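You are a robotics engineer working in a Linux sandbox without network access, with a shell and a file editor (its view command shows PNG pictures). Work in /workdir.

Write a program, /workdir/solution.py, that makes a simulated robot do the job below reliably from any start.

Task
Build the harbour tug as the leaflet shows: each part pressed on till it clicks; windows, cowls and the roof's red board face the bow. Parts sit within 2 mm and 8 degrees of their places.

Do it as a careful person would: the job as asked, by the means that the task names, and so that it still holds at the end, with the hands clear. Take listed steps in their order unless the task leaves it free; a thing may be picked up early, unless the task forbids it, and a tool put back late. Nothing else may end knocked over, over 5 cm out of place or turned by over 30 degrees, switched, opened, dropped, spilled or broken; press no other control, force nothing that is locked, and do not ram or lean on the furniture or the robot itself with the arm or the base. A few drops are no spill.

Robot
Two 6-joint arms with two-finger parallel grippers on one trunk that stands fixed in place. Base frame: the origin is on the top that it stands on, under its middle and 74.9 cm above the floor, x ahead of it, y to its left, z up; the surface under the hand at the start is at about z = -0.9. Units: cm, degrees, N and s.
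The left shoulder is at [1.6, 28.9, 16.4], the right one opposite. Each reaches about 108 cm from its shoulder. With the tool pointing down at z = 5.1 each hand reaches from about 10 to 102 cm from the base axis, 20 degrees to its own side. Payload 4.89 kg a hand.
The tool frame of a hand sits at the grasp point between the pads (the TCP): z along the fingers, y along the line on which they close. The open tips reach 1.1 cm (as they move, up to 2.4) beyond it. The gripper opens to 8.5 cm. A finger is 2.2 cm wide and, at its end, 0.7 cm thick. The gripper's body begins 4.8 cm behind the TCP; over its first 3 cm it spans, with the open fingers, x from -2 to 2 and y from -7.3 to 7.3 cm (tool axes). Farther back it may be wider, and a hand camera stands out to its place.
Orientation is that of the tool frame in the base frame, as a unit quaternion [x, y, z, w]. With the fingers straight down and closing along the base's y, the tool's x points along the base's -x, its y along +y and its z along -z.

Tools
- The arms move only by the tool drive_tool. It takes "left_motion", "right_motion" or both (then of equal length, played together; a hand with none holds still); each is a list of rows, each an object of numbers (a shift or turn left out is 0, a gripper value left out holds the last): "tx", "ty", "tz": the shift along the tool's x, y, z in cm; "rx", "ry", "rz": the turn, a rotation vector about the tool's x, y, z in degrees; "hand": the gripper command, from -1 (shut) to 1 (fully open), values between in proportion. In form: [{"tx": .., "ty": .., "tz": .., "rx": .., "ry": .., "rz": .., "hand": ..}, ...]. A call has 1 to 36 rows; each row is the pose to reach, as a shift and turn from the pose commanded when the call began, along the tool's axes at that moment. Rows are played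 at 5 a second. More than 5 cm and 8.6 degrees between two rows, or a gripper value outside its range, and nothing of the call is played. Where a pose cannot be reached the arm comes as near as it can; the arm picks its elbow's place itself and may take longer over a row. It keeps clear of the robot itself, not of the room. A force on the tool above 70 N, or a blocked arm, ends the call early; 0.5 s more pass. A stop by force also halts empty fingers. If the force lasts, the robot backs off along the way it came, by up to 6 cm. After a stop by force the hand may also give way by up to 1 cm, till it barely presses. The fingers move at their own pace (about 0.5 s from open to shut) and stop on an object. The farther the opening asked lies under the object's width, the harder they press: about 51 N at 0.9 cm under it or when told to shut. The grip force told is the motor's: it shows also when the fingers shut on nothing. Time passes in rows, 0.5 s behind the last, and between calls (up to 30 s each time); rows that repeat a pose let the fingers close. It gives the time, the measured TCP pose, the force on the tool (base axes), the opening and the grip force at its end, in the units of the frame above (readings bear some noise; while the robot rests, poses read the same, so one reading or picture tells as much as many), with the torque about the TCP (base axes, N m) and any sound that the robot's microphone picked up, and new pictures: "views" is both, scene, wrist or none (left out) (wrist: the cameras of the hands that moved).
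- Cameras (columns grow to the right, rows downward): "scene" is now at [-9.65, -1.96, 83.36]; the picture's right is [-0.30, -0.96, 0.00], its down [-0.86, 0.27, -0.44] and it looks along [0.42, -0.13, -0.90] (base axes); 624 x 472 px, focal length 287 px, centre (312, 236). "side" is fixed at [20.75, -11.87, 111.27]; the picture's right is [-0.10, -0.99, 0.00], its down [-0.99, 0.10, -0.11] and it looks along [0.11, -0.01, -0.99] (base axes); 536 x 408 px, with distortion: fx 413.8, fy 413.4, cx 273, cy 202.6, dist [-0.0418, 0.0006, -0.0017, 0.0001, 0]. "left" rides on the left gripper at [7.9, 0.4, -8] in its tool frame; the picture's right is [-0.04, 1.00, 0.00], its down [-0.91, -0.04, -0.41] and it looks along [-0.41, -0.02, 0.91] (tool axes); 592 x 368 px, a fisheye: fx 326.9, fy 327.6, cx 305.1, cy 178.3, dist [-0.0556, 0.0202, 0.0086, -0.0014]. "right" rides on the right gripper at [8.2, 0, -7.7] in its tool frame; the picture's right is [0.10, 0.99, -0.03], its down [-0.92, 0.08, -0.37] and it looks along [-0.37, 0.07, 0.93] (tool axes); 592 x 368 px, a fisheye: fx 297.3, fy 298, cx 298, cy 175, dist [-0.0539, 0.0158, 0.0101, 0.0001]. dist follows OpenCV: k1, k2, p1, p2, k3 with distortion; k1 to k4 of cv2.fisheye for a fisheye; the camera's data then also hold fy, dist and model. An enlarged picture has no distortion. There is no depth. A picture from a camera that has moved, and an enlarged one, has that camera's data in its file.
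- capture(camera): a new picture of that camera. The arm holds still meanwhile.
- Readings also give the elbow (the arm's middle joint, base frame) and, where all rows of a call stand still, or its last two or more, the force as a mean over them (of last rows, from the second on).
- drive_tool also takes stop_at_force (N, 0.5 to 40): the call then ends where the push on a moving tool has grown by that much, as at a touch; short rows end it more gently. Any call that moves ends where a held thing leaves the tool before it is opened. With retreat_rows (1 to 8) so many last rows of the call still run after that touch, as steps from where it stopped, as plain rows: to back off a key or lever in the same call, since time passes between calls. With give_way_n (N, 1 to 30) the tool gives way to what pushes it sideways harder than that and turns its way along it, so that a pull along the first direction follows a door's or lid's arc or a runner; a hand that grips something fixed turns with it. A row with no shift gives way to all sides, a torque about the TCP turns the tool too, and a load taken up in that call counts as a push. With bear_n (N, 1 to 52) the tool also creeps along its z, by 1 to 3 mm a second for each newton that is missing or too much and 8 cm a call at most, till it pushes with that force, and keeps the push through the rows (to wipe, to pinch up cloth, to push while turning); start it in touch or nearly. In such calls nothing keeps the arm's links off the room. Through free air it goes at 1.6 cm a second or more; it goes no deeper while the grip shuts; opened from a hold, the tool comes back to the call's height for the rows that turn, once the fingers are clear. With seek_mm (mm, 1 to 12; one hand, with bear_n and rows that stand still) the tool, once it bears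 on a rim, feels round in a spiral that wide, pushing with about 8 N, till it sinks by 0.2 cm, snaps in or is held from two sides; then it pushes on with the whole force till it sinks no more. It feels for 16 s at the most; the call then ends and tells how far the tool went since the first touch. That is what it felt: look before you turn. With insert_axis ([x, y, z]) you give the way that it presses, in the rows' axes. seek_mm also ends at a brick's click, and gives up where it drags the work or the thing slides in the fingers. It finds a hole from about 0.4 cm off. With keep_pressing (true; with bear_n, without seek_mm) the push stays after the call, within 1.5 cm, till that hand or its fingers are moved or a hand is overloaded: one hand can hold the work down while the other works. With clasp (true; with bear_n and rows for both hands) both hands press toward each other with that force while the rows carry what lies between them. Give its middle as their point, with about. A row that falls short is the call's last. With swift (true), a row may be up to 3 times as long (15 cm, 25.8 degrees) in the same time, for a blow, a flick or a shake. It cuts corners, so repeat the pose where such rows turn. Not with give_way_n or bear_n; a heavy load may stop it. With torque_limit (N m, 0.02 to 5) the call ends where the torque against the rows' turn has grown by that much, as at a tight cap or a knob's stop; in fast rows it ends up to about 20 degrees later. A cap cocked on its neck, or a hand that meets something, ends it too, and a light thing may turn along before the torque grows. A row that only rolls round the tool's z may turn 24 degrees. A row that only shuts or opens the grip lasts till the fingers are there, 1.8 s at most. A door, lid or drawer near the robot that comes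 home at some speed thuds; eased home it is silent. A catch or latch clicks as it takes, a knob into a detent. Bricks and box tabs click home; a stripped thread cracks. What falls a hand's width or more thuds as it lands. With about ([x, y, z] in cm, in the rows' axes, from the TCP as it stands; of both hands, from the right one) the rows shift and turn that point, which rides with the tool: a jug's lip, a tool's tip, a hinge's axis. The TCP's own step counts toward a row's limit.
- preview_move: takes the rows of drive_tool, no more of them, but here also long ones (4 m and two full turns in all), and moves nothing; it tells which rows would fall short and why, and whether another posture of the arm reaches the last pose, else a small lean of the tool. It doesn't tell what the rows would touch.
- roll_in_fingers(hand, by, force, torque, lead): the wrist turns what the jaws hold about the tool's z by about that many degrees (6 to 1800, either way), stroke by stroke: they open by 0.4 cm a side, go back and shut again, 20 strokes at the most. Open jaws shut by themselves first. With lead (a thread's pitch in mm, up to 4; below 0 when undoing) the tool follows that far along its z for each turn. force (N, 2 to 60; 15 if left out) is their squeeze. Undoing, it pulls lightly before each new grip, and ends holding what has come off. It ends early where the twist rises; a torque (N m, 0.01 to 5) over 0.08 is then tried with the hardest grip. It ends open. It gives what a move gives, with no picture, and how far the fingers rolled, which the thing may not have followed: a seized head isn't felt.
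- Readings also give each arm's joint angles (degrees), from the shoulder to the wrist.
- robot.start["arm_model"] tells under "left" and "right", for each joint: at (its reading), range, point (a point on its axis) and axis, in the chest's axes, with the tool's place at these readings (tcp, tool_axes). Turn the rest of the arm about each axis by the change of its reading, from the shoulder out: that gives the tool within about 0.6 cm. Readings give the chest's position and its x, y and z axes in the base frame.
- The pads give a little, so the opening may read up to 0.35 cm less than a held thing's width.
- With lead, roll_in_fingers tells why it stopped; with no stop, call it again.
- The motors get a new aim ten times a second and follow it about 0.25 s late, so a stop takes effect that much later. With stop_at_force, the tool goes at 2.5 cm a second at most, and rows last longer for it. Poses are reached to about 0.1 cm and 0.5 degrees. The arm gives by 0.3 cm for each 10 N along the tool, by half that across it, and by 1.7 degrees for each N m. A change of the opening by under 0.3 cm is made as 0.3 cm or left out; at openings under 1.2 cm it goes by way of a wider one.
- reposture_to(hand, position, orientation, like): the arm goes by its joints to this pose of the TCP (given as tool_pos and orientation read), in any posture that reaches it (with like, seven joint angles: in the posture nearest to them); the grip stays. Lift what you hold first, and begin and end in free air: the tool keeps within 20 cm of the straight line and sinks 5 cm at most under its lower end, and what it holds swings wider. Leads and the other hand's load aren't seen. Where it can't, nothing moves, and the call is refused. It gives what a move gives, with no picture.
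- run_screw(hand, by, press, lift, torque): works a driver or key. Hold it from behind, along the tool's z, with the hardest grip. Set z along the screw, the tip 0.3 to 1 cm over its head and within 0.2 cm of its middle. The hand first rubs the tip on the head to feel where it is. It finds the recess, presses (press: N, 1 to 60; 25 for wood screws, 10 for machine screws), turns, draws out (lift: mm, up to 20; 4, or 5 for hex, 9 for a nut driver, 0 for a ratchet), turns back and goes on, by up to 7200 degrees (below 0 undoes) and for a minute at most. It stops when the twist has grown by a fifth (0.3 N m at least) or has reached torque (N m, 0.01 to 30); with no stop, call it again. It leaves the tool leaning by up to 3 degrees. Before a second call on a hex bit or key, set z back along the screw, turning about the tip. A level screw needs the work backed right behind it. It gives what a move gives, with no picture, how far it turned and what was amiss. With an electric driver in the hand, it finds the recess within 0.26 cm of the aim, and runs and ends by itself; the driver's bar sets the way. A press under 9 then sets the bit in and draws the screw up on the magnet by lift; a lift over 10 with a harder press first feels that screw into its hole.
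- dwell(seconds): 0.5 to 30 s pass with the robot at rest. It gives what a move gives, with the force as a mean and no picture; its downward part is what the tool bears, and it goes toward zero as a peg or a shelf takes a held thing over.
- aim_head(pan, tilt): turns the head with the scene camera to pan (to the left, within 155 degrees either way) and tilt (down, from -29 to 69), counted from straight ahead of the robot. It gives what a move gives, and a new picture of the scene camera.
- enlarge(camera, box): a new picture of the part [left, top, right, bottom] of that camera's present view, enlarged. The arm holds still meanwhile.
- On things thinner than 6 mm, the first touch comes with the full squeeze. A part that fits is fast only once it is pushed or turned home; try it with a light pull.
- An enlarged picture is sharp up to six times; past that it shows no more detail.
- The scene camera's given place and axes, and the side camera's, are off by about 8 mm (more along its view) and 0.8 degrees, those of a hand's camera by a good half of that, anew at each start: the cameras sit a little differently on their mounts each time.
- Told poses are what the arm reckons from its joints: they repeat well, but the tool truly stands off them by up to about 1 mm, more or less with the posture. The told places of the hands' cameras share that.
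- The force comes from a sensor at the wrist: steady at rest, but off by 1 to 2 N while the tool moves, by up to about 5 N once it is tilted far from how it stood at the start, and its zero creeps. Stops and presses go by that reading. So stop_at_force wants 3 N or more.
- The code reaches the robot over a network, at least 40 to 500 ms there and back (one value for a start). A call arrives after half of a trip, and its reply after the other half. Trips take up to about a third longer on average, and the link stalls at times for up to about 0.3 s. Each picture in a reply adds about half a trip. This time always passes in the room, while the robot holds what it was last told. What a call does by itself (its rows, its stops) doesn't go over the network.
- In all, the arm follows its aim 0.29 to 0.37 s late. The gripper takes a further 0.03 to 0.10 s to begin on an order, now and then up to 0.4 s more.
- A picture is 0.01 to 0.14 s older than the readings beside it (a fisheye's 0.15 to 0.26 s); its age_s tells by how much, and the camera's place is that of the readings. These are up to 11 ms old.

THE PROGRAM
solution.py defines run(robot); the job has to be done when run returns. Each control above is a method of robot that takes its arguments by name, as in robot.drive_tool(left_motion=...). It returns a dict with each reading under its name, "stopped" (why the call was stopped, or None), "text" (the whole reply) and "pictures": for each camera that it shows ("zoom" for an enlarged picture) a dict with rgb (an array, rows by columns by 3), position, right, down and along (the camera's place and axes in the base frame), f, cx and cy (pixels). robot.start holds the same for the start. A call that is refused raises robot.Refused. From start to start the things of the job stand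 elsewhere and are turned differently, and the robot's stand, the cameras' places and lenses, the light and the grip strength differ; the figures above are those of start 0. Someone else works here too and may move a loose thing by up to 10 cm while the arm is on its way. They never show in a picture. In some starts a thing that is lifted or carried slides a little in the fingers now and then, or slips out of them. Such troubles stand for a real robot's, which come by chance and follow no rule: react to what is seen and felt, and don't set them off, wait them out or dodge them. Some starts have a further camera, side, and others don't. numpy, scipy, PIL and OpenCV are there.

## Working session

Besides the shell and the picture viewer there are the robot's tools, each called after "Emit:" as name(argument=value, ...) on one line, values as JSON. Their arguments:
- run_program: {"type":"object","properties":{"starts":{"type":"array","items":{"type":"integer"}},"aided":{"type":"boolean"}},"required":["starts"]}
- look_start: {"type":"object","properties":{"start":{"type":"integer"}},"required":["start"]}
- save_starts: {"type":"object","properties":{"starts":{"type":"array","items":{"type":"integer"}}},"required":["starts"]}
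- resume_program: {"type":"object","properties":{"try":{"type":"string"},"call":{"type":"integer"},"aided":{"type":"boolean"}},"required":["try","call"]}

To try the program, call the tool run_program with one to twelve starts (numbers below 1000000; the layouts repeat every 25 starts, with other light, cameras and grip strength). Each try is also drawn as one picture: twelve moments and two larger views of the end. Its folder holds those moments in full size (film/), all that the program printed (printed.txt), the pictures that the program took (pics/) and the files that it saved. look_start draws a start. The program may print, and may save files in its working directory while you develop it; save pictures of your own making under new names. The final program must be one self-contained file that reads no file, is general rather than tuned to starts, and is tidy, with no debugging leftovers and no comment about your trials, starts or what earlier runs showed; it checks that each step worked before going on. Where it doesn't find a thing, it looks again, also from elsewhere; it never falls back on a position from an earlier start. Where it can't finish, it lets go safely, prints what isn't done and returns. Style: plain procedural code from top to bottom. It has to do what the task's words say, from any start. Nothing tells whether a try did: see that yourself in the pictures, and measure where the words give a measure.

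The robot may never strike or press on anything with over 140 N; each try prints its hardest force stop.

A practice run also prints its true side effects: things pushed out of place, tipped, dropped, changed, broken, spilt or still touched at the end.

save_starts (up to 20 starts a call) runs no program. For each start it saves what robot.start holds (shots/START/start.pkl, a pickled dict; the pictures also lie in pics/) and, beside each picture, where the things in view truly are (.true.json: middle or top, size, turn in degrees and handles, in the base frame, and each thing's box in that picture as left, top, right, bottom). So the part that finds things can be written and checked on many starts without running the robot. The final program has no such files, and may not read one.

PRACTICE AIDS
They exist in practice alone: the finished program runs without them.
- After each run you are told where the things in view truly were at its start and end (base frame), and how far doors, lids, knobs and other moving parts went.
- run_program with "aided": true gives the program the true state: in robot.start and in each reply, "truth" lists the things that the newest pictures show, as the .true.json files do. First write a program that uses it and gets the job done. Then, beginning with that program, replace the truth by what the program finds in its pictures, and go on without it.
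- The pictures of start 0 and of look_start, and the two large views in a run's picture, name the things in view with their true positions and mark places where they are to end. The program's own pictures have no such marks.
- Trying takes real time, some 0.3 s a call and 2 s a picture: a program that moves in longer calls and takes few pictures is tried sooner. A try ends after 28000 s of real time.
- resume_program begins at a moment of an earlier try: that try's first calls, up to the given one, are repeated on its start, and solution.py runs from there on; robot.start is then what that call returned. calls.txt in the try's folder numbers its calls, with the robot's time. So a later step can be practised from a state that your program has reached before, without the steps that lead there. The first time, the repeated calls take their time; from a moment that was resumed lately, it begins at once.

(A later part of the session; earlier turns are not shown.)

```bash
cd /workdir && export OMP_NUM_THREADS=1 && rm -f pics/a.png && python vw.py runs/041_start164 420 '[129,130,131,134,137,140]' && cat lib.py && cat src/c_kit.py
```

```text
[(129, 'look<inspect<locate', [31.3, 2.82, 4.27]), (130, 'look<inspect<locate', [31.3, 2.82, 4.27]), (131, 'take_hold<pick_up<relay', [31.3, 2.82, 4.27]), (134, 'take_hold<pick_up<relay', [31.3, 2.82, 4.27]), (137, 'take_hold<pick_up<relay', [31.3, 2.82, 4.27]), (140, 'take_hold<pick_up<relay', [31.3, 2.82, 4.27])]
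import sys,pickle,glob,json,time
import util as U
def loadsrc(upto='z'):
    for f in sorted(glob.glob('src/[a-%s]_*.py'%upto)): exec(compile(open(f).read(),f,'exec'),globals())
loadsrc()
np.set_printoptions(suppress=True,linewidth=200,precision=3)
def mkview(p): return Record(rgb=p['rgb'],f=p['f'],centre=np.array([p['cx'],p['cy']])-.5,pose=U.campose(p),blurs={})
def draw(m,T,v,sz=250,pad=1.15):
    t=trace(m,T,v,.1,most=3000); c=pixels(v,spot(T,m.middle)); r=m.radius*v.f/norm(v.pose[:3,3]-T[:3,3])*pad
    k=sz/(2*r); im=cv2.warpAffine(v.rgb,np.array([[k,0,sz/2-c[0]*k],[0,k,sz/2-c[1]*k]]),(sz,sz),flags=cv2.INTER_CUBIC)
    if t:
        for a in ((t.at-c)*k+sz/2).round().astype(int):
            if 0<=a.min() and a.max()<sz: im[a[1],a[0]]=(0,255,255)
    return im
def loadrun(d):
    D=pickle.load(open(d+'/log.pkl','rb')); V=[]
    for p in D['log']:
        v=Record(**p); v.blurs={}
        if v.rgb.ndim<3: v.rgb=cv2.imdecode(v.rgb,1)
        v.pose=v.told@D['mount_error'][v.hand]; V.append(v)
    world.__dict__.update({k:x for k,x in D.items() if k!='log'}); model_boat()
    if '018_' in d:
        dz=shift((world.hull[2,3]-world.bench[2,3])*Z); world.bench=dz@world.bench; world.board=dz@world.board; world.room={k:dz@b for k,b in world.room.items()}
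    return V
def goto(v):
    world.hull=v.hull; world.held=v.held and Record(**v.held); world.loose=list(getattr(v,'loose',[])); world.hints=[]; world.tried=[]; world.rest=getattr(v,'rest',world.rest); world.daring=0; world.lenience=1; world.trail={h:[] for h in SIDE}
    for i,s in enumerate(world.seats): s.filled=v.done[i] if getattr(v,'done',0) else i<v.filled
    model_boat(); world.reading={}
    for h in SIDE:
        T=tool_at(h,v.joints[h]); world.reading.update({h+'_joint angles':np.insert(v.joints[h],2,0),h+'_width':v.opening,h+'_tool_pos':T[:3,3],h+'_orientation':Rotation.from_matrix(T[:3,:3]).as_quat()})
def prep(d):
    V=loadrun(d)
    for v in V:
        if not hasattr(v,'joints'): v.joints=getattr(v,'q',None) or {v.hand:joints_for(v.hand,v.tool)}
    world.bench=shift(world.hull[:3,3])@turn(Z,np.degrees(np.arctan(world.hull[1,1]/world.hull[0,1])))
    world.grey={h:peg_grey([v for v in V[1:13] if v.hand==h]) for h in SIDE}; world.tints=dict(TINTS)
    world.seats=[Record(kind=k,filled=False) for s in LEAFLET for k,_,_ in s]; world.loose=[]; world.room.pop('rest',0)
    return V[13:-1 if '015' in d else -3]
NAMES={'towing winch':'winch','engine hatch':'hatch','anchor windlass':'windlass','wheelhouse roof':'roof','signal mast':'mast','roof beacon':'beacon','smokestack crown':'crown','cowl ventilator':'cowl'}
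def truth(s):
    out={}
    for f in glob.glob(f'shots/{s%25}/pics/*.true.json'):
        for t in json.load(open(f))['things']: out[tuple(t['centre'])]=dict(t,kind=NAMES.get(t['name'],t['name']))
    return list(out.values())
DS=['runs/016_start0']+[f'runs/015_start{s}' for s in(2,4,20)]+sorted(glob.glob('runs/017_*'))
import resource
resource.setrlimit(resource.RLIMIT_AS,(2500000000,)*2)
def round_socket(r):
    return turned('hole', [(r, -.012), (r, .05)])


def square_socket(hx, hy):
    return block('hole', hx, hy, -.012, .05)


def side_light(colour):
    return turned(colour, [(.66, 0), (.66, 1.83)]) + turned('brass', [(.69, 1.83), (.69, 1.98), (.19, 2.33)])


PEG, CHAMFER = .59, .125
DECK_HEIGHT, BOARD_HEIGHT = 4.1, .9
HULL_PEGS = (pair(round_peg(.34, -16.33, 1.86, 0)) + round_peg(.34, 15.81, 0, 0)
             + square_peg(.98, 1.96, -12.41, 0, 0) + square_peg(.88, 1.76, -8, 0, 0)
             + pair(square_peg(.88, .35, -2.33, 4.41, 0)) + square_peg(6.37, 2.06, 2.08, 0, 0)
             + square_peg(.54, 1.28, 12.27, 0, 0))
PLINTH = block('brown', 20.3, 7.62, -DECK_HEIGHT, -2.93, .09) + block('water', 19.76, 7.05, -2.93, -2.58, .09)
RAIL = np.array([(-18.28, 0), (-18, 1.67), (-17, 3.32), (-16, 4.18), (-15, 4.69), (-13.5, 5.11), (-12, 5.34),
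                 (-8, 5.57), (0, 5.67), (4, 5.57), (7, 5.34), (10, 4.83), (12, 4.28), (14, 3.5), (16, 2.44),
                 (17.5, 1.31), (18.25, .55), (18.38, 0)])
RAIL_HEIGHT, RAIL_WIDTH = .61, .34

# Per kind of part: its solids, the marks that are painted on them, and in how many ways it fits its
# peg (0 for a round part).
KIT = {
    'bollard': (turned('black', [(.66, 0), (.66, 1.77)]) + turned('black', [(.78, 1.77), (.78, 2.1), (.48, 2.25)]),
                round_socket(.38), 0),
    'life raft': (block('slate', 1.26, .73, 0, .86) + turned('white', [(.71, -1.36), (.71, 1.36)], 'x', (0, 0, 1.55)),
                  pair(turned('red', [(.73, .61), (.73, .77)], 'x', (0, 0, 1.55)), (-1, 1, 1))
                  + square_socket(.93, .42), 2),
    'windlass': (block('red', .98, 1.7, 0, .92) + cheeks('red', [(.92, .92), (.66, 2.2), (.35, 2.42)], 1.32, 1.7)
                 + turned('black', [(.54, -1.32), (.54, 1.32)], 'y', (0, 0, 1.71)),
                 square_socket(.59, 1.32), 2),
    'hatch': (block('slate', 1.55, 2.53, 0, 1.27) + square_peg(.39, 1.27, 0, 0, 1.27),
              pair(block('black', .11, 2.37, 1, 1.31, 1.27), (-1, 1, 1)) + square_socket(1.04, 2.02), 2),
    'winch': (block('green', 1.36, 2.24, 0, .95) + cheeks('green', [(1.28, .95), (1, 2.73), (.63, 3.02)], 1.86, 2.24)
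              + turned('rope', [(.8, -1.86), (.8, 1.86)], 'y', (0, 0, 1.98)),
              square_socket(.94, 1.82), 2),
    'lifeboat': (block('brown', .75, 1.64, 0, .73) + block('orange', .02, 2.91, 1.6, 1.94)
                 + mirrored('orange', [(0, 2.32, 2.25), (0, 2.95, 1.94), (.74, 2.06, 1.94), (1.06, .78, 1.94),
                                       (0, 2.79, 1.15), (.69, 1.96, 1.15), (1, .75, 1.15), (0, 2.18, .73)]),
                 square_socket(.43, 1.33), 2),
    'deckhouse': (block('white', 7.34, 2.73, 0, 2.74) + pair(block('white', 1.26, 1.1, 2.36, 2.74, 4.31, 3.79))
                  + square_peg(1.57, 1.57, 4.51, 0, 2.74) + round_peg(.88, -1.18, 0, 2.74)
                  + pair(square_peg(.35, .35, -5.69, 1.76, 2.74)) + pair(round_peg(.34, 4.31, 4.02, 2.74)),
                  pair(block('brown', .5, .02, .02, 2.17, .34, 2.73)) + square_socket(6.43, 2.12), 1),
    'cowl': (block('white', .62, .62, 0, 1.35) + turned('white', [(.47, 1.35), (.47, 2.7)])
             + turned('white', [(.25, -.6), (.56, -.31), (.63, .2), (.72, .58)], 'x', (0, 0, 3.04)),
             turned('red', [(.63, .55), (.63, .63)], 'x', (0, 0, 3.04)) + square_socket(.41, .41), 1),
    'red light': (side_light('scarlet'), round_socket(.39), 0),
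    'green light': (side_light('lime'), round_socket(.39), 0),
    'wheelhouse': (block('teak', 2.14, 2.14, 0, 2.74) + square_peg(1.57, 1.57, 0, 0, 2.74),
                   pair(block('glass', .5, .02, 1.21, 2.27, 1.37, 2.14) + block('glass', .5, .02, 1.21, 2.27, 0, 2.14)
                        + block('glass', .02, .5, 1.21, 2.27, 2.14, 1.24))
                   + block('glass', .02, .5, 1.21, 2.27, 2.14) + square_socket(1.63, 1.63), 1),
    'smokestack': (turned('yellow', [(1.46, 0), (1.46, 3.91)]) + round_peg(.78, 0, 0, 3.91),
                   turned('red', [(1.48, 2.55), (1.48, 3.32)]) + round_socket(.95), 0),
    'roof': (block('white', 2.54, 2.54, 0, 1.08) + square_peg(.34, .34, -1.47, 0, 1.08) + round_peg(.34, 1.47, 0, 1.08),
             block('red', .24, 2.25, .03, 1.1, 2.32) + square_socket(1.63, 1.63), 1),
    'crown': (turned('black', [(1.57, 0), (1.57, 1.26)]), turned('black', [(1.09, 1), (1.09, 1.28)]) + round_socket(.85), 0),
    'beacon': (turned('slate', [(.7, 0), (.7, 1.27)]) + turned('amber', [(.61, 1.27), (.6, 1.87), (.38, 2.25)]),
               round_socket(.41), 0),
    'mast': (block('yellow', .62, .62, 0, 1.53) + turned('yellow', [(.35, 1.53), (.18, 7.61)], sides=12)
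             + turned('yellow', [(.3, 2), (.3, 3.6)], sides=12)
             + turned('brass', [(.24, 7.61), (.24, 8.05), (.17, 8.13)], sides=12)
             + turned('yellow', [(.12, -1.76), (.12, 1.76)], 'y', (0, 0, 5.66), 12),
             square_socket(.41, .41), 2),
}

# The leaflet's steps: each part, what it stands on, and its place there.
LEAFLET = [
    [('bollard', 'hull', (-16.33, 1.86, 0)), ('bollard', 'hull', (-16.33, -1.86, 0)), ('bollard', 'hull', (15.81, 0, 0))],
    [('life raft', 'hull', (-2.33, 4.41, 0)), ('life raft', 'hull', (-2.33, -4.41, 0))],
    [('windlass', 'hull', (12.27, 0, 0)), ('hatch', 'hull', (-12.41, 0, 0))],
    [('winch', 'hull', (-8, 0, 0)), ('lifeboat', 'hatch', (0, 0, 1.27))],
    [('deckhouse', 'hull', (2.08, 0, 0))],
    [('cowl', 'deckhouse', (-5.69, 1.76, 2.74)), ('cowl', 'deckhouse', (-5.69, -1.76, 2.74))],
    [('red light', 'deckhouse', (4.31, 4.02, 2.74)), ('green light', 'deckhouse', (4.31, -4.02, 2.74))],
    [('wheelhouse', 'deckhouse', (4.51, 0, 2.74)), ('smokestack', 'deckhouse', (-1.18, 0, 2.74))],
    [('roof', 'wheelhouse', (0, 0, 2.74)), ('crown', 'smokestack', (0, 0, 3.91))],
    [('mast', 'roof', (-1.47, 0, 1.08)), ('beacon', 'roof', (1.47, 0, 1.08))],
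]


# ---------------------------------------------------------------- models
```

View /workdir/pics/a.png

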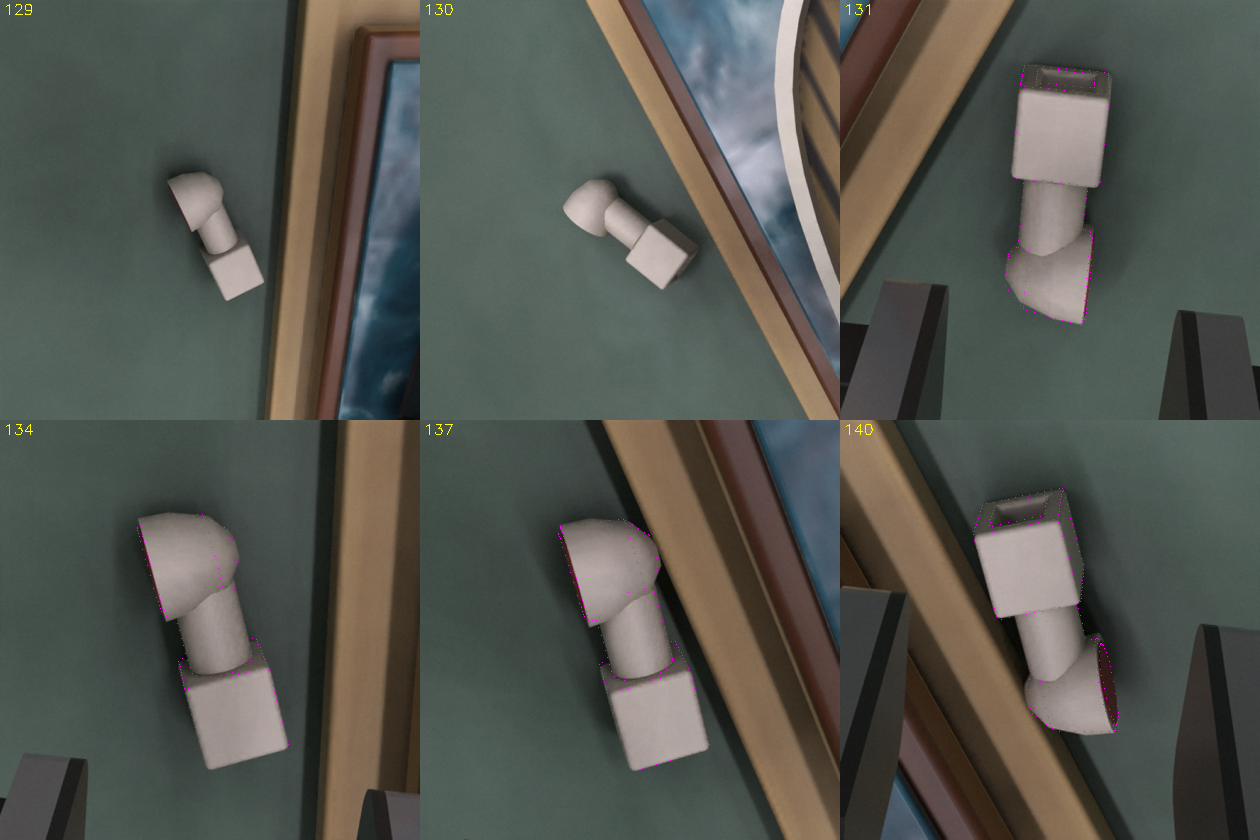

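```bash
cd /workdir && grep -h "Trying again\|Going on\|Not finished" runs/03[0-9]_*/printed.txt runs/04*/printed.txt | sed -E 's/the (bollard|life raft|windlass|hatch|winch|lifeboat|deckhouse|cowl|red light|green light|wheelhouse|smokestack|roof|crown|beacon|mast)/the X/' | cut -c1-110 | sort | uniq -c | sort -rn | head -30; grep -c "did not close" runs/03[0-9]_*/printed.txt runs/04*/printed.txt | grep -v ":0"; cat src/g_room.py src/h_move.py
```

```text
     33 Trying again: the fingers did not close on the X.
     32 Trying again: the X slipped out of the fingers.
     11 Trying again: something is in the way of grasping the X.
      8 Trying again: the X is no longer where it was.
      7 Trying again: the X does not sit well between the fingers.
      5 Trying again: the arm has no free way.
      4 Trying again: there is no way to grasp the X.
      2 Trying again: the peg for the X is not where it seemed to be.
      2 Trying again: the hull cannot be measured.
      2 Trying again: the X has not clicked home.
      2 Not finished: the arm was stopped on its way. Not fitted: all parts.
      2 Not finished: the X is not to be found. Not fitted: red light, green light, wheelhouse, smokestack, roof, crow
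      1 Not finished: the X is not to be found. Not fitted: green light, wheelhouse, smokestack, roof, crown, mast, be
      1 Not finished: the X could not be fitted. Not fitted: cowl, cowl, red light, green light, wheelhouse, smokestac
      1 Not finished: row 3 steps farther than a row can; nothing moved. Not fitted: green light, wheelhouse, smokesta
runs/034_start117/printed.txt:1
runs/036_start122/printed.txt:1
runs/036_start126/printed.txt:1
runs/036_start127/printed.txt:1
runs/036_start133/printed.txt:3
runs/036_start134/printed.txt:1
runs/038_start131/printed.txt:1
runs/039_start147/printed.txt:1
runs/041_start164/printed.txt:23
def hull_solids():
    """The hull without its pegs: plinth, body and rail."""
    line = np.c_[RAIL, np.zeros(len(RAIL))]
    out = np.cross(Z, unit(np.gradient(line, axis=0))) * RAIL_WIDTH / 2
    out[[0, -1]] = -X * RAIL_WIDTH / 2, X * RAIL_WIDTH / 2
    posts = np.stack([line + side * out + height * Z for side in (1, -1) for height in (0, RAIL_HEIGHT)], 1)
    rail = pair([('white', posts[k:k + 2].reshape(-1, 3)) for k in range(len(line) - 1)])
    outline = np.vstack([line, line * (1, -1, 1)])
    body = [('black', np.vstack([outline - .05 * Z, outline * .9 - 2.6 * Z])), ('deck', np.vstack([outline, outline - .1 * Z]))]
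    return PLINTH + body + rail


def hull_boxes():
    """Boxes round the bare hull, in its own frame."""
    line = np.c_[RAIL, np.full(len(RAIL), (RAIL_HEIGHT - 2.6) / 2)]
    sides = [bar(a * mirror, b * mirror, Z, (RAIL_HEIGHT + 2.6) / 2, RAIL_WIDTH / 2 + .03)
             for a, b in zip(line, line[1:]) for mirror in ((1, 1, 1), (1, -1, 1))]
    deck = [box((a[0], -(a[1] + b[1]) / 2, -2.6), (b[0], (a[1] + b[1]) / 2, 0)) for a, b in zip(line, line[1:])]
    rest = [box(points.min(0), points.max(0)) for _, points in PLINTH + HULL_PEGS]
    return pose(np.eye(3) * world.scale, np.zeros(3)) @ np.array(sides + deck + rest)


TRUNK = np.array([box((-6.5, -6.5, -2), (6.5, 6.5, 16)), box((-14, -4, 16), (4, 4, 90))])
PLATES = np.array([box((BASE_X - 10, m * BASE_Y - 10, -1.5), (BASE_X + 10, m * BASE_Y + 10, 0)) for m in (1, -1)])


def bench_boxes(slack):
    """Table, walls, shelf and its brackets, seen from the hull's place on the bench; slack is the doubt about it."""
    brackets = [bar((44, y, 50), (20, y, 68), Y, 2 + slack, 1.5) for y in (46, -50)]
    return np.array([box((-60, -90, -20), (60, 120, -DECK_HEIGHT * world.scale - BOARD_HEIGHT)),
                     box((43.5, -90, -20), (60, 120, 120)), box((-60, -90, -20), (60, slack - 61, 120)),
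                     box((13.5, -90, 64.5), (60, 120, 120))] + brackets)


def leaflet_boxes(left, right):
    """The leaflet and its stand, from the ends of its lower edge."""
    side = unit(left - right)
    back, middle, half = np.cross(side, Z), (left + right) / 2, norm(left - right) / 2 + .5
    return np.array([bar(middle + (1 + behind) * back, middle + 17 * back + 26 * Z, side, half, 1.2) for behind in (0, 5, 10)])


def part_boxes(kind):
    bounds = world.kit[kind].bounds[:len(KIT[kind][0])]
    return box(bounds[:, 0], bounds[:, 1])


def obstacles(without=None):
    """Boxes round all that the arms have to keep clear of."""
    loose = [grown(part.pose @ part_boxes(part.kind), .1) for part in world.loose if part is not without]
    built = [world.hull @ seat.pose @ part_boxes(seat.kind) for seat in world.seats if seat.filled]
    return np.concatenate([*world.room.values(), world.hull @ world.hull_boxes, *loose, *built])


def clearance(hand, q, load, fixed, far=2.5):
    """How far arm, hand and load stay from everything, for each set of joint angles."""
    gaps = np.full(len(q), -9.)
    k = np.flatnonzero(np.isfinite(q[:, 0]))
    if len(k):
        frames = link_frames(hand, q[k])
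        gaps[k] = box_gaps(frames[:, 4], load, fixed, far)
        frames, k = frames[gaps[k] > -1], k[gaps[k] > -1]
    if len(k):
        own = 3 * (self_gaps(hand, frames, load, far / 3) + world.daring)
        gaps[k] = np.min([gaps[k], ball_gaps(ball_middles(hand, frames), fixed, far), own], axis=0)
    return gaps


# ---------------------------------------------------------------- moving

class Trouble(Exception):
    """A step did not go as planned."""


class NoWay(Trouble):
    """The arm cannot get there."""


class Fast(Trouble):
    """A part does not come off its peg with a light pull."""


class GiveUp(Exception):
    """The job cannot be finished."""


def tool(hand):
    return pose(Rotation.from_quat(world.reading[hand + '_orientation']).as_matrix(), world.reading[hand + '_tool_pos'])


def joints(hand):
    return np.delete(world.reading[hand + '_joint angles'], 2)


def opening(hand):
    return float(np.clip(world.reading[hand + '_width'], 0, FULL_OPENING))


def force(hand):
    return np.array(world.reading[hand + '_force'])


def load_boxes(hand, width=None):
    """The hand, on its way to an opening, with what it holds."""
    boxes = hand_boxes(*sorted((opening(hand), opening(hand) if width is None else width)))
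    if world.held and world.held.hand == hand:
        boxes = np.concatenate([boxes, world.held.pose @ part_boxes(world.held.kind)])
    return boxes


def rows_for(start, path):
    """Rows of drive_tool for tool poses, with turns that run on smoothly past half a circle."""
    steps = inv(start) @ path
    turns = rotation_vector(steps)
    for last, vector in zip(turns, turns[1:]):
        vector -= 360 * unit(vector) * (norm(vector - last) > 180)
    return [dict(zip(('tx', 'ty', 'tz', 'rx', 'ry', 'rz'), row)) for row in np.c_[steps[:, :3, 3], turns].tolist()]


def drive(hand, path, width=None, **options):
    """Plays tool poses, one a row, and tells whether all of them were played."""
    start, path = tool(hand), np.array(path)
    while len(path):
        turns = np.maximum.accumulate(norm(rotation_vector(inv(start) @ path), axis=1))
        rows = rows_for(start, path[turns < 150][:36])
        if width is not None:
            rows[0]['hand'] = float(np.clip(2 * width / FULL_OPENING - 1, -1, 1))
        try:
            world.reading = world.robot.drive_tool(**{hand + '_motion': rows}, **options)
        except world.robot.Refused as refusal:
            raise NoWay(f'a move was refused ({refusal})') from None
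        heard = ' '.join(line for line in world.reading['text'].splitlines() if line.startswith('heard'))
        world.clicks += heard.count('snap') + heard.count('click')
        world.pops += heard.count('pop')
        if world.held and opening(world.held.hand) < EMPTY:
            world.dropped, world.held = world.held, None
            raise Trouble(f'the {world.dropped.kind} slipped out of the fingers')
        if world.reading['stopped']:
            return False
        start, path = path[len(rows) - 1], path[len(rows):]
    return True


def line(A, B, step):
    """Poses along the straight way from A to B."""
    vector, way = rotation_vector(inv(A) @ B), B[:3, 3] - A[:3, 3]
    share = np.linspace(0, 1, int(max(norm(way) / step, norm(vector) / 6)) + 2)[1:]
    return shift(share[:, None] * way) @ A @ turn(unit(vector), share * norm(vector))


def slide(hand, goal, step=1., **options):
    """Moves straight to a pose and lets the arm settle there."""
    return drive(hand, [*line(tool(hand), goal, step), goal], **options)


def is_at(hand, goal, tolerance):
    return norm(tool(hand)[:3, 3] - goal[:3, 3]) < tolerance and norm(rotation_vector(inv(goal) @ tool(hand))) < 3


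def leg(hand, a, b):
    """Joint angles along the way from a to b, with the tool about a cm from one to the next."""
    T = tool_at(hand, np.linspace(a, b, 9))
    length = norm(np.diff(T[:, :3, 3], axis=0), axis=1).sum() + np.abs(b - a).max() / 5
    return np.linspace(a, b, int(length / 1.3) + 3)


def find_routes(hand, goal, load, fixed):
    """Yields chains of postures between which the arm can go straight in its joints.

    The plain ones come first; then trees are grown from both ends, and back along the way that the arm came, till they
    meet. The farther from the ends, the more room is kept.
    """
    ends = np.array([joints(hand), goal])
    end_gaps = clearance(hand, ends, load, fixed)
    if end_gaps[1] < -.2:
        return
    T = tool_at(hand, ends)

    def is_free(q, room):
        U = tool_at(hand, q)
        away = cdist(U[:, :3, 3], T[:, :3, 3])
        needed = np.minimum((np.minimum(.6 * end_gaps, end_gaps) - .1 + .06 * room * away).min(1), room)
        return (clearance(hand, q, load, fixed) >= needed) & ((norm(joints_for(hand, U) - q, axis=1) < 1) | (away[:, 0] < 2))

    def is_open(route, room):
        q = np.vstack([leg(hand, a, b) for a, b in zip(route, route[1:])])
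        return bool(is_free(q[::5], room).all() and is_free(q, room).all())

    lifted = [joints_for(hand, shift(height * Z) @ T) for height in (3, 6, 10, 15)]
    for between in [[]] + [[lifted[i][0], lifted[j][1]] for i, j in sorted(product(range(4), repeat=2), key=sum)]:
        route = [ends[0]] + [q for q in between if np.isfinite(q[0])] + [ends[1]]
        if is_open(route, 2):
            yield route
            break
    trees = [[[ends[0]]], [[ends[1]]]]
    for q in world.trail[hand][:-9:-1]:
        if is_open([trees[0][-1][-1], q], 1):
            trees[0].append(trees[0][-1] + [q])
    for step, room in enumerate(np.linspace(2, -.5, 500).clip(.6)):
        tree, mates = trees[step % 2], trees[1 - step % 2]
        around = ends[0] + RANDOM.random((5, 6)) * (ends[1] - ends[0]) if step % 4 < 2 else tree[RANDOM.integers(len(tree))][-1]
        aims = around + RANDOM.normal(0, min(9 + step / 8, 25), (5, 6))
        aim = aims[np.abs(tool_at(hand, aims)[:, 2, 3] - min(T[:, 2, 3].max() + 3, 30)).argmin()]
        branch = min(tree, key=lambda branch: norm(branch[-1] - aim))
        q = leg(hand, branch[-1], aim)
        count = is_free(q, room).cumprod().sum()
        if count > 2:
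            tree.append(branch + [q[count * 3 // 4]])
            mate = min(mates, key=lambda branch: norm(branch[-1] - tree[-1][-1]))
            if is_open([tree[-1][-1], mate[-1]], room):
                route = (tree[-1] + mate[::-1])[::(-1) ** step]
                for k in range(len(route) - 2, 0, -1):
                    if is_open([route[k - 1], route[k + 1]], room):
                        del route[k]
                yield route


def paced(hand, a, b, load, fixed):
    """Tool poses, one a row, from one posture to another. They lie closer at the ends and near things."""
    q = leg(hand, a, b)
    T = tool_at(hand, q)
    steps = inv(T[:-1]) @ T[1:]
    rows = np.maximum(norm(steps[:, :3, 3], axis=1) / 4.2, norm(rotation_vector(steps), axis=1) / 7.5)
    from_end = np.minimum(rows.cumsum(), rows[::-1].cumsum()[::-1])
    pace = np.minimum(.3 + .5 * from_end, .3 + .3 * clearance(hand, q[1:], load, fixed)).clip(.3, 1)
    rows = np.r_[0, (rows / pace).cumsum()]
    share = np.interp(np.linspace(0, rows[-1], int(rows[-1]) + 2)[1:], rows, np.linspace(0, 1, len(q)))
    return tool_at(hand, a + share[:, None] * (b - a))


def choose_route(hand, goal, load, fixed):
    """A route to a posture, and the tool's path on it. Near its own body, the robot is asked whether it can follow that."""
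    for route in islice(find_routes(hand, goal, load, fixed), 4):
        legs = list(zip(route, route[1:]))
        path = np.concatenate([paced(hand, a, b, load, fixed) for a, b in legs])
        frames = link_frames(hand, np.vstack([leg(hand, a, b) for a, b in legs]))
        if self_gaps(hand, frames, load, 3).min() > 2.5:
            return route, path
        rows = rows_for(tool(hand), path[np.linspace(0, len(path) - 1, min(len(path), 36)).round().astype(int)])
        with suppress(world.robot.Refused):
            if 'short' not in world.robot.preview_move(**{hand + '_motion': rows})['text']:
                return route, path
    raise NoWay('the arm has no free way')


def travel(hand, goal, width=None):
    """Takes the arm through free air to a posture.

    The fingers go to a width on the way or, if it is tight at an end, where there is room for it.
    """
    load, fixed = load_boxes(hand, width), obstacles()
    here, there = clearance(hand, np.array([joints(hand), goal]), load, fixed)
    if width is not None and min(here, there) < .3:
        if here < max(there, .05):
            travel(hand, goal if there > .05 else world.rest[hand])
        drive(hand, [tool(hand)], width)
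        return travel(hand, goal)
    route, path = choose_route(hand, goal, load, fixed)
    world.trail[hand] += route[1:]
    if not (drive(hand, [*path, path[-1]], width) and is_at(hand, path[-1], 1)):
        raise NoWay('the arm was stopped on its way')


def use(hand):
    """Sends the other arm to its resting place."""
    other = OTHER[hand]
    if np.abs(joints(other) - world.rest[other]).max() > 2:
        travel(other, world.rest[other])


def draw_back():
    """Brings both hands from wherever they are to just ahead of their own shoulders."""
    for hand in SIDE:
        slide(hand, shift(min(36 - tool(hand)[0, 3], 0) * X) @ tool(hand), 3)
    for hand in SIDE:
        slide(hand, shift((35, SIDE[hand] * 30, 30)) @ DOWN, 3)
        world.rest[hand] = joints(hand)


def park(hand, shun=None):
    """Moves an arm to rest where it least hinders the other one's work at a point or, if none is given, around the hull."""
    m, other = SIDE[hand], OTHER[hand]
    use(hand)
    places = np.array(list(product(range(18, 46, 3), range(20, 56, 2), [32] if shun is None else (32, 44, 56)))) * (1, m, 1)
    q = joints_for(hand, shift(places) @ DOWN)
    free = clearance(hand, q, hand_boxes(0, FULL_OPENING), obstacles(), 4) > 3
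    ground = np.array(list(product((15, 30, 45), (0, m * 15), [5])) if shun is None else [shun])
    work = joints_for(other, shift(np.vstack([ground, ground + 15 * Z])) @ DOWN)
    work = work[np.isfinite(work[:, 0])]
    if free.any() and len(work):
        air = ball_middles(other, link_frames(other, work)).reshape(-1, 3)
        own = np.concatenate([ball_middles(hand, link_frames(hand, q[free]))[:, 4:], places[free, None] + 5 * CORNERS + 5 * Z], 1)
        crowding = [np.log(np.exp(-cdist(points, air) / 5).sum()) for points in own]
        goal = q[free][(crowding + .02 * places[free, 2]).argmin()]
        travel(hand, goal)
        world.rest[hand] = goal
```

```bash
cd /workdir && cat src/l_stock.py && cat src/d_model.py && cat mkx.py dev0.py dev1.py mk.sh | cut -c1-240
```

```text
def overlap(a, b):
    return any(point_gaps(p.middle, q.pose @ part_boxes(q.kind)).min() < .35 for p, q in ((a, b), (b, a)))


def forget(part):
    world.loose = [other for other in world.loose if other is not part]
    world.hints = [other for other in world.hints if other is not part]


def is_surplus(part):
    """Whether there are enough better sightings of its kind."""
    better = sum(other.kind == part.kind and other.belief > part.belief for other in world.loose)
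    return better >= sum(seat.kind == part.kind and not seat.filled for seat in world.seats)


def is_explained(hint):
    """Whether a hint lies on a part that is known well."""
    return any(point_gaps(hint.middle, part.pose @ part_boxes(part.kind)).min() < .8 for part in world.loose if part.belief > .45)


def review(views, target, radius):
    """Brings the list of loose parts up to date around a target. What several views show counts as checked."""
    for view in views:
        read_colours(view)
    world.loose = [part for part in world.loose if judge(part.kind, part.pose, 1, views).votes > -.25
                   and (len(views) == 1 or apart(part.middle, target) > radius)]
    for part in world.loose:
        if part.checked or len(views) > 1:
            claim(part, views)
    found, hints = recognise(views, target, radius + 1)
    world.hints = [hint for hint in world.hints if apart(hint.middle, target) > min(radius, 12)] + hints * (len(views) == 1)
    for new in found:
        new.checked = len(views) > 1 and apart(new.middle, target) < radius
        rivals = [part for part in world.loose if overlap(part, new)]
        if all((new.checked, new.merit) > (part.checked, part.merit) for part in rivals):
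            world.loose = [part for part in world.loose if not overlap(part, new)] + [new]
    world.loose = [part for part in world.loose if part.belief > .33 or not is_surplus(part)]


def survey(tilt):
    """Looks over the whole bench, tile by tile."""
    tiles = []
    for row, y in enumerate(range(-46, 47, 23)):
        for x in (-20, 3, 26)[::(-1) ** row]:
            target = spot(world.bench, (x, y, -DECK_HEIGHT))
            if abs(target[1]) > BASE_Y - 10:
                target[0] = max(target[0], BASE_X + 17)
            hand = nearer_hand(target)
            view = look(hand, target, 17.5, 44, tilt) or look(OTHER[hand], target, 17.5, 44, tilt)
            tiles += [(view, target)] if view else []
    if 'board' not in world.room:
        map_bench([view for view, _ in tiles])
    while tiles:
        view, target = tiles.pop()
        review([view], target, 22)


def scan(point):
    """Looks over the bench around a point, from high above."""
    hand = nearer_hand(point)
    view = look(hand, point, 15, 38) or look(OTHER[hand], point, 15, 38)
    if view:
        review([view], point, 18)


def turn_windows(hand, part, views):
    """Looks at the wheelhouse from more sides until it is plain where its windows are."""
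    for tilt in (37, 45, 45, 37):
        views += filter(None, [look(hand, part.middle, 6, 21, tilt, views[-3:])])
        match = window_match(part.pose, views)
        if np.diff(np.sort(match))[-1] > .7:
            break
    part.pose = part.pose @ turn(Z, 90 * match.argmax())


def inspect(part, least_support, earlier):
    """Looks closely at the place where a part is believed to lie, and gives the parts seen there.

    It looks from two sides, other than those of the earlier views; these are then replaced by the new ones.
    """
    views, size = [], world.kit[part.kind].radius
    for hand, tilt in product(sorted(SIDE, key=lambda hand: hand != nearer_hand(part.middle)), (25, 30)):
        if len(views) < 2:
            views += filter(None, [look(hand, part.middle, size + 3.5, 18 + size, tilt, views or earlier)])
    earlier[:] = views
    if len(views) < 2:
        forget(part)
        return []
    review(views, part.middle, 3)
    found = [new for new in world.loose if apart(new.middle, part.middle) < 3 and new.support > least_support]
    for new in found:
        if new.kind == 'wheelhouse':
            turn_windows(views[-1].hand, new, views)
    return found


def locate(seat):
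    """A loose part for a seat, just inspected.

    Where there is none, it looks around, and then over the whole bench; the longer that takes, the more colours may be off.
    """
    home = spot(world.hull @ seat.pose, world.kit[seat.kind].middle)
    world.lenience, views = 1, []
    for tilt in (25, 13, 37, None):
        world.hints.append(Record(kind=seat.kind, middle=home, votes=.4))
        for least_support in np.linspace(.58, .48, 7):
            known = [part for part in world.loose if part.kind == seat.kind]
            parts = (known or [part for part in world.loose if not part.checked and is_surplus(part)]
                     or [hint for hint in world.hints if hint.kind == seat.kind and not is_explained(hint)])
            if not parts:
                break
            part = max(parts, key=lambda part: min(part.belief, .4) - apart(part.middle, home) / 1000 if known else part.votes)
            found = [new for new in inspect(part, least_support, views) if new.kind == seat.kind]
            if found:
                return min(found, key=lambda new: apart(new.middle, part.middle))
            if known:
                scan(part.middle)
                world.lenience = min(world.lenience + .1, 1.5)
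        if tilt:
            survey(tilt)
            world.lenience = min(world.lenience + .2, 1.5)
    raise GiveUp(f'the {seat.kind} is not to be found')


def faces_and_edges(points):
    """A convex solid's triangles with their planes, and its edges with the two triangles that meet there."""
    hull = ConvexHull(points)
    edges = [(*np.delete(corners, k), i, j)
             for i, corners in enumerate(hull.simplices) for k, j in enumerate(hull.neighbors[i])
             if i < j and hull.equations[i, :3] @ hull.equations[j, :3] < .9999]
    return hull.simplices, hull.equations, np.array(edges)


def cast(model, start, ends):
    """For each line from start to an end, the share of its length at which it enters each solid."""
    height = model.planes[:, :3] @ start + model.planes[:, 3]
    rate = (ends - start) @ model.planes[:, :3].T + 1e-12
    t = -height / rate
    enter = np.maximum.reduceat(np.where(rate < 0, t, -np.inf), model.first_plane, axis=1)
    leave = np.minimum.reduceat(np.where(rate > 0, t, np.inf), model.first_plane, axis=1)
    return np.where((enter < leave) & (leave > 0), enter, np.inf)


def build_model(solids, scale=1., spacing=.12):
    """Samples a shape's edges and surface, for matching it to pictures."""
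    planes, edge, skin, bounds = [], [], [], []
    patch = sum(ConvexHull(points * scale).area for _, points in solids) / 2000
    for number, (_, points) in enumerate(solids):
        points = points * scale
        triangles, faces, edges = faces_and_edges(points)
        planes.append(np.unique(faces.round(4), axis=0))
        bounds.append((points.min(0), points.max(0)))
        for a, b, i, j in edges:
            along = points[b] - points[a]
            count = int(norm(along) / spacing + RANDOM.random())
            edge += [(*points[a] + along * (k + .5) / count, *unit(along), *faces[i, :3], *faces[j, :3])
                     for k in range(count)]
        a, b, c = points[triangles].swapaxes(0, 1)
        area = norm(np.cross(b - a, c - a), axis=1).cumsum() / 2
        marks = np.arange(.5, area[-1] / patch)
        k = np.searchsorted(area, marks * patch)
        u, v = np.sqrt(marks * .7549 % 1)[:, None], (marks * .5698 % 1)[:, None]
        skin.append(np.c_[a[k] * (1 - u) + u * (b[k] * (1 - v) + c[k] * v), faces[k, :3], 0 * k + number])
    edge, skin = np.array(edge), RANDOM.permutation(np.vstack(skin))
    corners = np.vstack([points for _, points in solids]) * scale
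    model = Record(planes=np.vstack(planes), first_plane=np.cumsum([0] + [len(p) for p in planes[:-1]]),
                   solids=[(colour, points * scale) for colour, points in solids], bounds=np.array(bounds),
                   corners=corners[ConvexHull(corners).vertices], middle=(corners.min(0) + corners.max(0)) / 2,
                   edge=edge[:, :3], tangent=edge[:, 3:6], flanks=edge[:, 6:].reshape(-1, 2, 3))
    model.radius = norm(corners - model.middle, axis=1).max()
    model.crease = angle(model.flanks[:, 0], model.flanks[:, 1]) > 35
    outside = (skin[:, :3] + .005 * skin[:, 3:6]) @ model.planes[:, :3].T + model.planes[:, 3]
    skin = skin[np.maximum.reduceat(outside, model.first_plane, axis=1).min(1) > 0]
    model.skin, model.normal, model.skin_solid = skin[:, :3], skin[:, 3:6], skin[:, 6].astype(int)
    model.area = len(skin) * patch
    return model


# usage: mkx.py RUN photo_n script.py : solution.py for resume_program, with the world as it was at that photo
import sys,pickle,base64,zlib,subprocess
D=pickle.load(open('runs/%s/log.pkl'%sys.argv[1],'rb')); v=D.pop('log')[int(sys.argv[2])]
D.update(hull=v['hull'],loose=v['loose'],hints=[],tried=[],rest=v['rest'],daring=0,lenience=1,trail={'left':[],'right':[]},held=None,dropped=None,clicks=v['filled'])
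for s,f in zip(D['seats'],v['done']): s.filled=f
open('/tmp/x.py','w').write('''
import base64,zlib
STATE=%r
def run(robot):
    vars(world).update(pickle.loads(zlib.decompress(base64.b64decode(STATE)))); world.robot=Spy(robot); world.reading=robot.start
    world.robot.start=dict(robot.start,pictures={h:robot.capture(camera=h)['pictures'][h] for h in SIDE})
    model_boat(); build_kit()
    try: experiment()
    except Exception: P(traceback.format_exc())
    dump()
'''%base64.b64encode(zlib.compress(pickle.dumps(D)))+open(sys.argv[3]).read())
subprocess.run(['./mk.sh','/tmp/x.py'])
import pickle,time,sys
np.set_printoptions(suppress=True,precision=2,linewidth=250)
OUT=[]; LOG=[]
def P(*a):
    if not OUT: OUT.append(open('out.txt','w'))
    print(*a,file=OUT[0],flush=True)
def stack():
    f=sys._getframe(2); n=[]
    while f:
        if f.f_code.co_name not in ('run','<module>','drive','wrapped','_run_code','_run_module_code','run_path','_run_module_as_main'): n.append(f.f_code.co_name)
        f=f.f_back
    return '<'.join(n[:3])
class Spy:
    def __init__(s,r): s.r=r; s.start=r.start; s.Refused=r.Refused; s.n=0
    def __getattr__(s,name):
        def call(**k):
            r=getattr(s.r,name)(**k); s.n+=1
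            if name=='preview_move' and 'short' in r['text']: P(' PREVIEW',r['text'][:200])
            if name=='drive_tool':
                h='left' if 'left_motion' in k else 'right'
                extra=[l.replace("the force on the tool changed by as much as was asked; the commanded pose now lies on the row's line, as far along as the tool got",'FORCE') for l in r['text'].split('\n') if not l.startswith(('left_','righ
                P(' #%d'%s.n,r['time_s'],stack(),h[0],len(k[h+'_motion']),r[h+'_tool_pos'],'F',r[h+'_force'],'w',r[h+'_width'],*extra)
            return r
        return call
_ph=photograph
def photograph(hand,target,radius):
    v=_ph(hand,target,radius); v.n=len(LOG); d=dict(vars(v)); d.update(blurs={},target=target,tag=stack(),rgb=cv2.imencode('.webp',v.rgb,[cv2.IMWRITE_WEBP_QUALITY,101])[1],q={h:joints(h) for h in SIDE}); LOG.append(d)
    P('photo',v.n,d['tag'],hand,target,v.pose[:3,3],joints(hand).round(),'cpu',round(time.process_time())); return v
def dump():
    pickle.dump(dict(log=LOG,**{k:v for k,v in vars(world).items() if k not in('robot','reading','kit') and not k.endswith('_model')}),open('log.pkl','wb'))


import traceback
_fe=fit_edges
def fit_edges(model,T,views,slack,reaches,others=()):
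    U,s=_fe(model,T,views,slack,reaches,others); c=sys._getframe(1).f_code.co_name
    if c in('take_hold','check_grip','aim_at','press_home','track_hull','find_hull','sight_boat','check_seated'):
        at=model.middle if model not in [] and model is not world.peg_model else world.seat.pose[:3,3]
        P('   fit',c,'boat' if model is world.peg_model else 'part','sup %.2f'%s,'d',spot(U,at)-spot(T,at),'r',rotation_vector(U@inv(T)).round(1))
        LOG[-1].setdefault('fits',[]).append((c,'boat' if model is world.peg_model else next((k for k,m in getattr(world,'kit',{}).items() if m is model),None),T,U,s))
    return U,s
def wrap(name,before=None,after=None):
    f=globals()[name]
    def wrapped(*a,**k):
        if before: before(*a,**k)
        try: r=f(*a,**k)
        except Trouble as e:
            if not hasattr(e,'said'): e.said=1; P('!! TROUBLE',name,e)
            raise
        if after: after(r,*a,**k)
        return r
    globals()[name]=wrapped
def show_plan(tag):
    def f(pl,part,*a,**k):
        if not pl: P('PLAN',tag,'none',part.kind,part.middle,part.pose[2,:3]); return
        a,b=pl.source@pl.grasp,pl.target@pl.grasp
        P('PLAN',tag,part.kind,part.middle,'up',part.pose[2,:3],'%s %d/%d%s c%.1f play %.1f slant %.1f w %.2f'%(pl.hand[0],angle(a[:3,2],-Z),angle(b[:3,2],-Z),'v' if b[2,0]<-.1 else '',pl.cost,pl.play,pl.slant,pl.width),'from',a[:3,3],'to',
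    return f
def seat_start(seat): world.seat=seat; P('=====SEAT',[s is seat for s in world.seats].index(True),seat.kind,'call',world.robot.n,'cpu',round(time.process_time()))
wrap('fill',seat_start)
wrap('plan_fitting',None,show_plan('fit')); wrap('plan_detour',None,show_plan('detour'))
wrap('inspect',None,lambda r,p,*a:P('INSPECT',p.kind,p.middle,'->',[(f.kind,f.middle,round(f.support,2),round(float(f.votes),2)) for f in r]))
wrap('survey',None,lambda r,t:P('SURVEY',len(world.loose),[(p.kind[:5],*p.middle[:2].round().astype(int).tolist(),int(100*p.belief)) for p in sorted(world.loose,key=lambda p:p.kind)]))
wrap('scan',None,lambda r,t:P('SCAN',t,[(p.kind[:5],*p.middle[:2].round().astype(int).tolist(),int(100*p.belief)) for p in world.loose if apart(p.middle,t)<18],'HINTS',[(p.kind[:5],*p.middle[:2].round().astype(int).tolist(),int(100*p.votes)
wrap('set_on_peg',lambda home:P('GOAL',(home@inv(world.held.pose))[:3,3]))
wrap('touch_down',None,lambda r,h,g,s:P('TOUCH',round(r[2]-g[2,3],2),r[:2]-g[:2,3],g[:2,3]))
wrap('park',None,lambda r,h,s=None:P('PARK',h,s,world.rest[h]))
wrap('track_hull',lambda h:setattr(world,'h0',world.hull),lambda r,h:P('HULL',(world.hull-world.h0)[:2,3],rotation_vector(world.hull@inv(world.h0))[2].round(2)))
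wrap('hover_to_press',None,lambda r,*a:P('PRESSGOAL',r[1][:3,3]))
wrap('window_match',None,lambda r,*a:P('WINDOWS',r))
wrap('calibrate',None,lambda r:P('CAL',world.hull[:3,3],rotation_vector(world.hull),world.scale))
for n in('drive','relay','pick_up','aim_at','press_home','recover','lay_down','carry_to','locate'): wrap(n)
def _note(v,*a): LOG[-1].update(hull=world.hull,filled=sum(s.filled for s in world.seats),held=world.held and dict(vars(world.held)),loose=[Record(**vars(p)) for p in world.loose],rest=dict(world.rest),done=[s.filled for s in world.seats])
wrap('photograph',None,_note)
def proof():
    try:
        t=spot(world.hull,(1,0,4)); eye=spot(world.hull,(24,0,22)); hand=nearer_hand(eye)
        fake=[Record(pose=shift(spot(world.hull,(23*np.cos(a),23*np.sin(a),24))),tool=np.eye(4)) for a in np.radians([70,110,150,180,-70,-110,-150])]
        v=look(hand,t,9.5,29,49,fake); cv2.imwrite('proof.jpg',v.rgb[...,::-1]); use('left'); use('right')
    except Exception as e: P('no proof',e)
_run=run
def run(robot):
    try:
        _run(Spy(robot))
        if world.seats and world.seats[10].filled: proof()
    except Exception: P(traceback.format_exc()); raise
    finally:
        P('END cpu',round(time.process_time())); dump()
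wrap('press_home',lambda seat,*a:P('PRESS',seat.kind) if seat.filled else None)
wrap('push_in_grip',lambda seat,l:P('GRIP',seat.kind,l)); wrap('mend',lambda *a:P('!! TROUBLE MEND'),lambda *a:P('!! TROUBLE MENDED owed',clicks_owed(),'missing',world.missing_clicks))
wrap('plan_hold',None,lambda r,*a:P('PRESSGOAL',(r.source@r.grasp)[:3,3]))
#!/bin/bash
cd /workdir; (echo "import os; os.environ['OMP_NUM_THREADS']=os.environ['OPENBLAS_NUM_THREADS']='1'"; cat src/[a-z]_*.py dev0.py dev1.py $@) > solution.py; python -m py_compile solution.py && python -m pyflakes solution.py 2>/dev/null | hea
```

```bash
cd /workdir && cat src/a_geom.py | sed -n 1,94p && grep -n "def \|^[A-Z_, ]* =" src/f_arm.py && cat ed.py
```

```text
"""Builds the harbour tug from its loose parts, step by step as the leaflet shows.

The hands' cameras find the hull and the parts by fitting models of them to the pictures. Each part is inspected,
grasped, turned upright if need be, lowered onto its peg by feel, and pressed till it is heard to click.

Lengths are in cm, angles in degrees, forces in N. A pose is a 4 x 4 matrix.
"""
from contextlib import suppress
from functools import lru_cache
from itertools import islice, product
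from types import SimpleNamespace as Record

import cv2
import numpy as np
from numpy.linalg import inv, norm
from scipy.optimize import least_squares
from scipy.spatial import ConvexHull
from scipy.spatial.distance import cdist
from scipy.spatial.transform import Rotation

X, Y, Z = np.eye(3)
RANDOM = np.random.default_rng(0)

# All that is known about the robot and the things around it.
world = Record()


# ---------------------------------------------------------------- poses

def unit(v):
    v = np.asarray(v, float)
    return v / (norm(v, axis=-1, keepdims=True) + 1e-12)


def pose(axes, origin):
    """A pose, or a stack of them, from rotation matrices and origins."""
    axes, origin = np.asarray(axes, float), np.asarray(origin, float)
    out = np.zeros(np.broadcast_shapes(axes.shape[:-2], origin.shape[:-1]) + (4, 4))
    out[..., :3, :3], out[..., :3, 3], out[..., 3, 3] = axes, origin, 1
    return out


def shift(v):
    return pose(np.eye(3), v)


def turn(axis, degrees):
    vector = np.radians(degrees)[..., None] * np.asarray(axis, float)
    axes = Rotation.from_rotvec(vector.reshape(-1, 3)).as_matrix()
    return pose(axes.reshape(vector.shape[:-1] + (3, 3)), np.zeros(3))


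def nudge(step, about):
    """The motion that turns by step[3:] (radians) about a point and shifts by step[:3]."""
    axes = Rotation.from_rotvec(step[..., 3:]).as_matrix()
    return pose(axes, about + step[..., :3] - axes @ about)


def carry(T, points):
    """Points (n x 3) as moved by a pose, or by each of a stack of poses."""
    return points @ T[..., :3, :3].swapaxes(-1, -2) + T[..., None, :3, 3]


def spot(T, point):
    """One point as moved by a pose, or by each of a stack of poses."""
    return T[..., :3, :3] @ np.asarray(point, float) + T[..., :3, 3]


def rotation_vector(T):
    return Rotation.from_matrix(T[..., :3, :3]).as_rotvec(degrees=True)


def angle(a, b):
    return np.degrees(np.arccos(np.clip((unit(a) * unit(b)).sum(-1), -1, 1)))


def apart(a, b):
    """The distance between points as seen from above."""
    return norm((a - b)[..., :2], axis=-1)


def swing(a, b):
    """The shortest turn that takes direction a to direction b."""
    axis = np.cross(a, b)
    if norm(axis) < 1e-6:
        axis = np.cross(a, X if abs(a[0]) < .9 else Y)
    return turn(unit(axis), angle(a, b))


def levelled(T, like):
    """A pose with the height and the lean of another."""
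    return pose((swing(T[:3, 2], like[:3, 2]) @ T)[:3, :3], (*T[:2, 3], like[2, 3]))


4:SIDE = {'left': 1, 'right': -1}
5:OTHER = {'left': 'right', 'right': 'left'}
6:DOWN = pose(np.diag([-1., 1, -1]), np.zeros(3))
7:BASE_X, BASE_Y, SHOULDER_Z = 6., 42., 16.4
8:UPPER_ARM, FOREARM, WRIST_ASIDE, WRIST_AHEAD, HAND = 42.5, 39.2, 13.4, 10., 24.2
9:JOINT_RANGE = np.array([(-120, 120), (-85, 105), (14, 160), (-60, 265), (12, 166), (-171, 171)])
10:EMPTY, FULL_OPENING, PAD_HALF, PAD_LENGTH = .15, 8.53, 1.1, 3.75
13:def chain(link, start, end, count, radius):
18:BALLS = np.array(chain(0, (0, 0, -13), (0, 0, -13), 1, 8.2) + chain(0, (0, 0, -8), (0, 0, 2), 3, 6.4)
23:MOVING_BALLS, LOWER_BALLS, WRIST_BALLS = range(7, len(BALLS)), slice(0, 18), slice(29, None)
26:def link_frames(hand, q):
38:def tool_at(hand, q):
42:def joints_for(hand, T):
48:    R = turn(Z, -heading) @ T @ DOWN
59:def ball_middles(hand, frames):
64:def box(low, high):
69:def bar(start, end, side, half_side, half_other):
75:def grown(boxes, margin):
81:def tip_reach(opening):
86:def finger_boxes(narrow, wide):
97:PALM = np.array([box((-2.2, -4, -10), (2.2, 4, -4.6)), box((-2.2, -7.5, -9.7), (2.2, 7.5, -6.5)),
101:def hand_boxes(narrow, wide):
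105:def point_gaps(points, boxes):
113:def near_boxes(points, radius, boxes):
120:def box_gaps(T, boxes, fixed, far):
138:def ball_gaps(middles, fixed, far):
147:def self_gaps(hand, frames, load, far):
def sub(f,*pairs):
    import glob
    f=(glob.glob('src/'+f+'_*.py') or [f])[0]; s=open(f).read()
    for a,b in zip(pairs[::2],pairs[1::2]):
        if isinstance(a,tuple): i=s.index(a[0]); a=s[i:s.index(a[1],i) if a[1] else None]
        assert s.count(a)==1,(f,s.count(a),a); s=s.replace(a,b)
    open(f,'w').write(s)
def ed(*pairs):
    import glob
    S={f:open(f).read() for f in glob.glob('src/*.py')}
    for a,b in zip(pairs[::2],pairs[1::2]):
        k=a[0] if isinstance(a,tuple) else a; F=[f for f in S for _ in range(S[f].count(k))]
        assert len(F)==1,(F,a); s=S[F[0]]; i=s.index(k)
        j=i+len(k) if k is a else s.index(a[1],i) if a[1] else len(s)
        S[F[0]]=s[:i]+b+s[j:]
    for f in S: open(f,'w').write(S[f])
```

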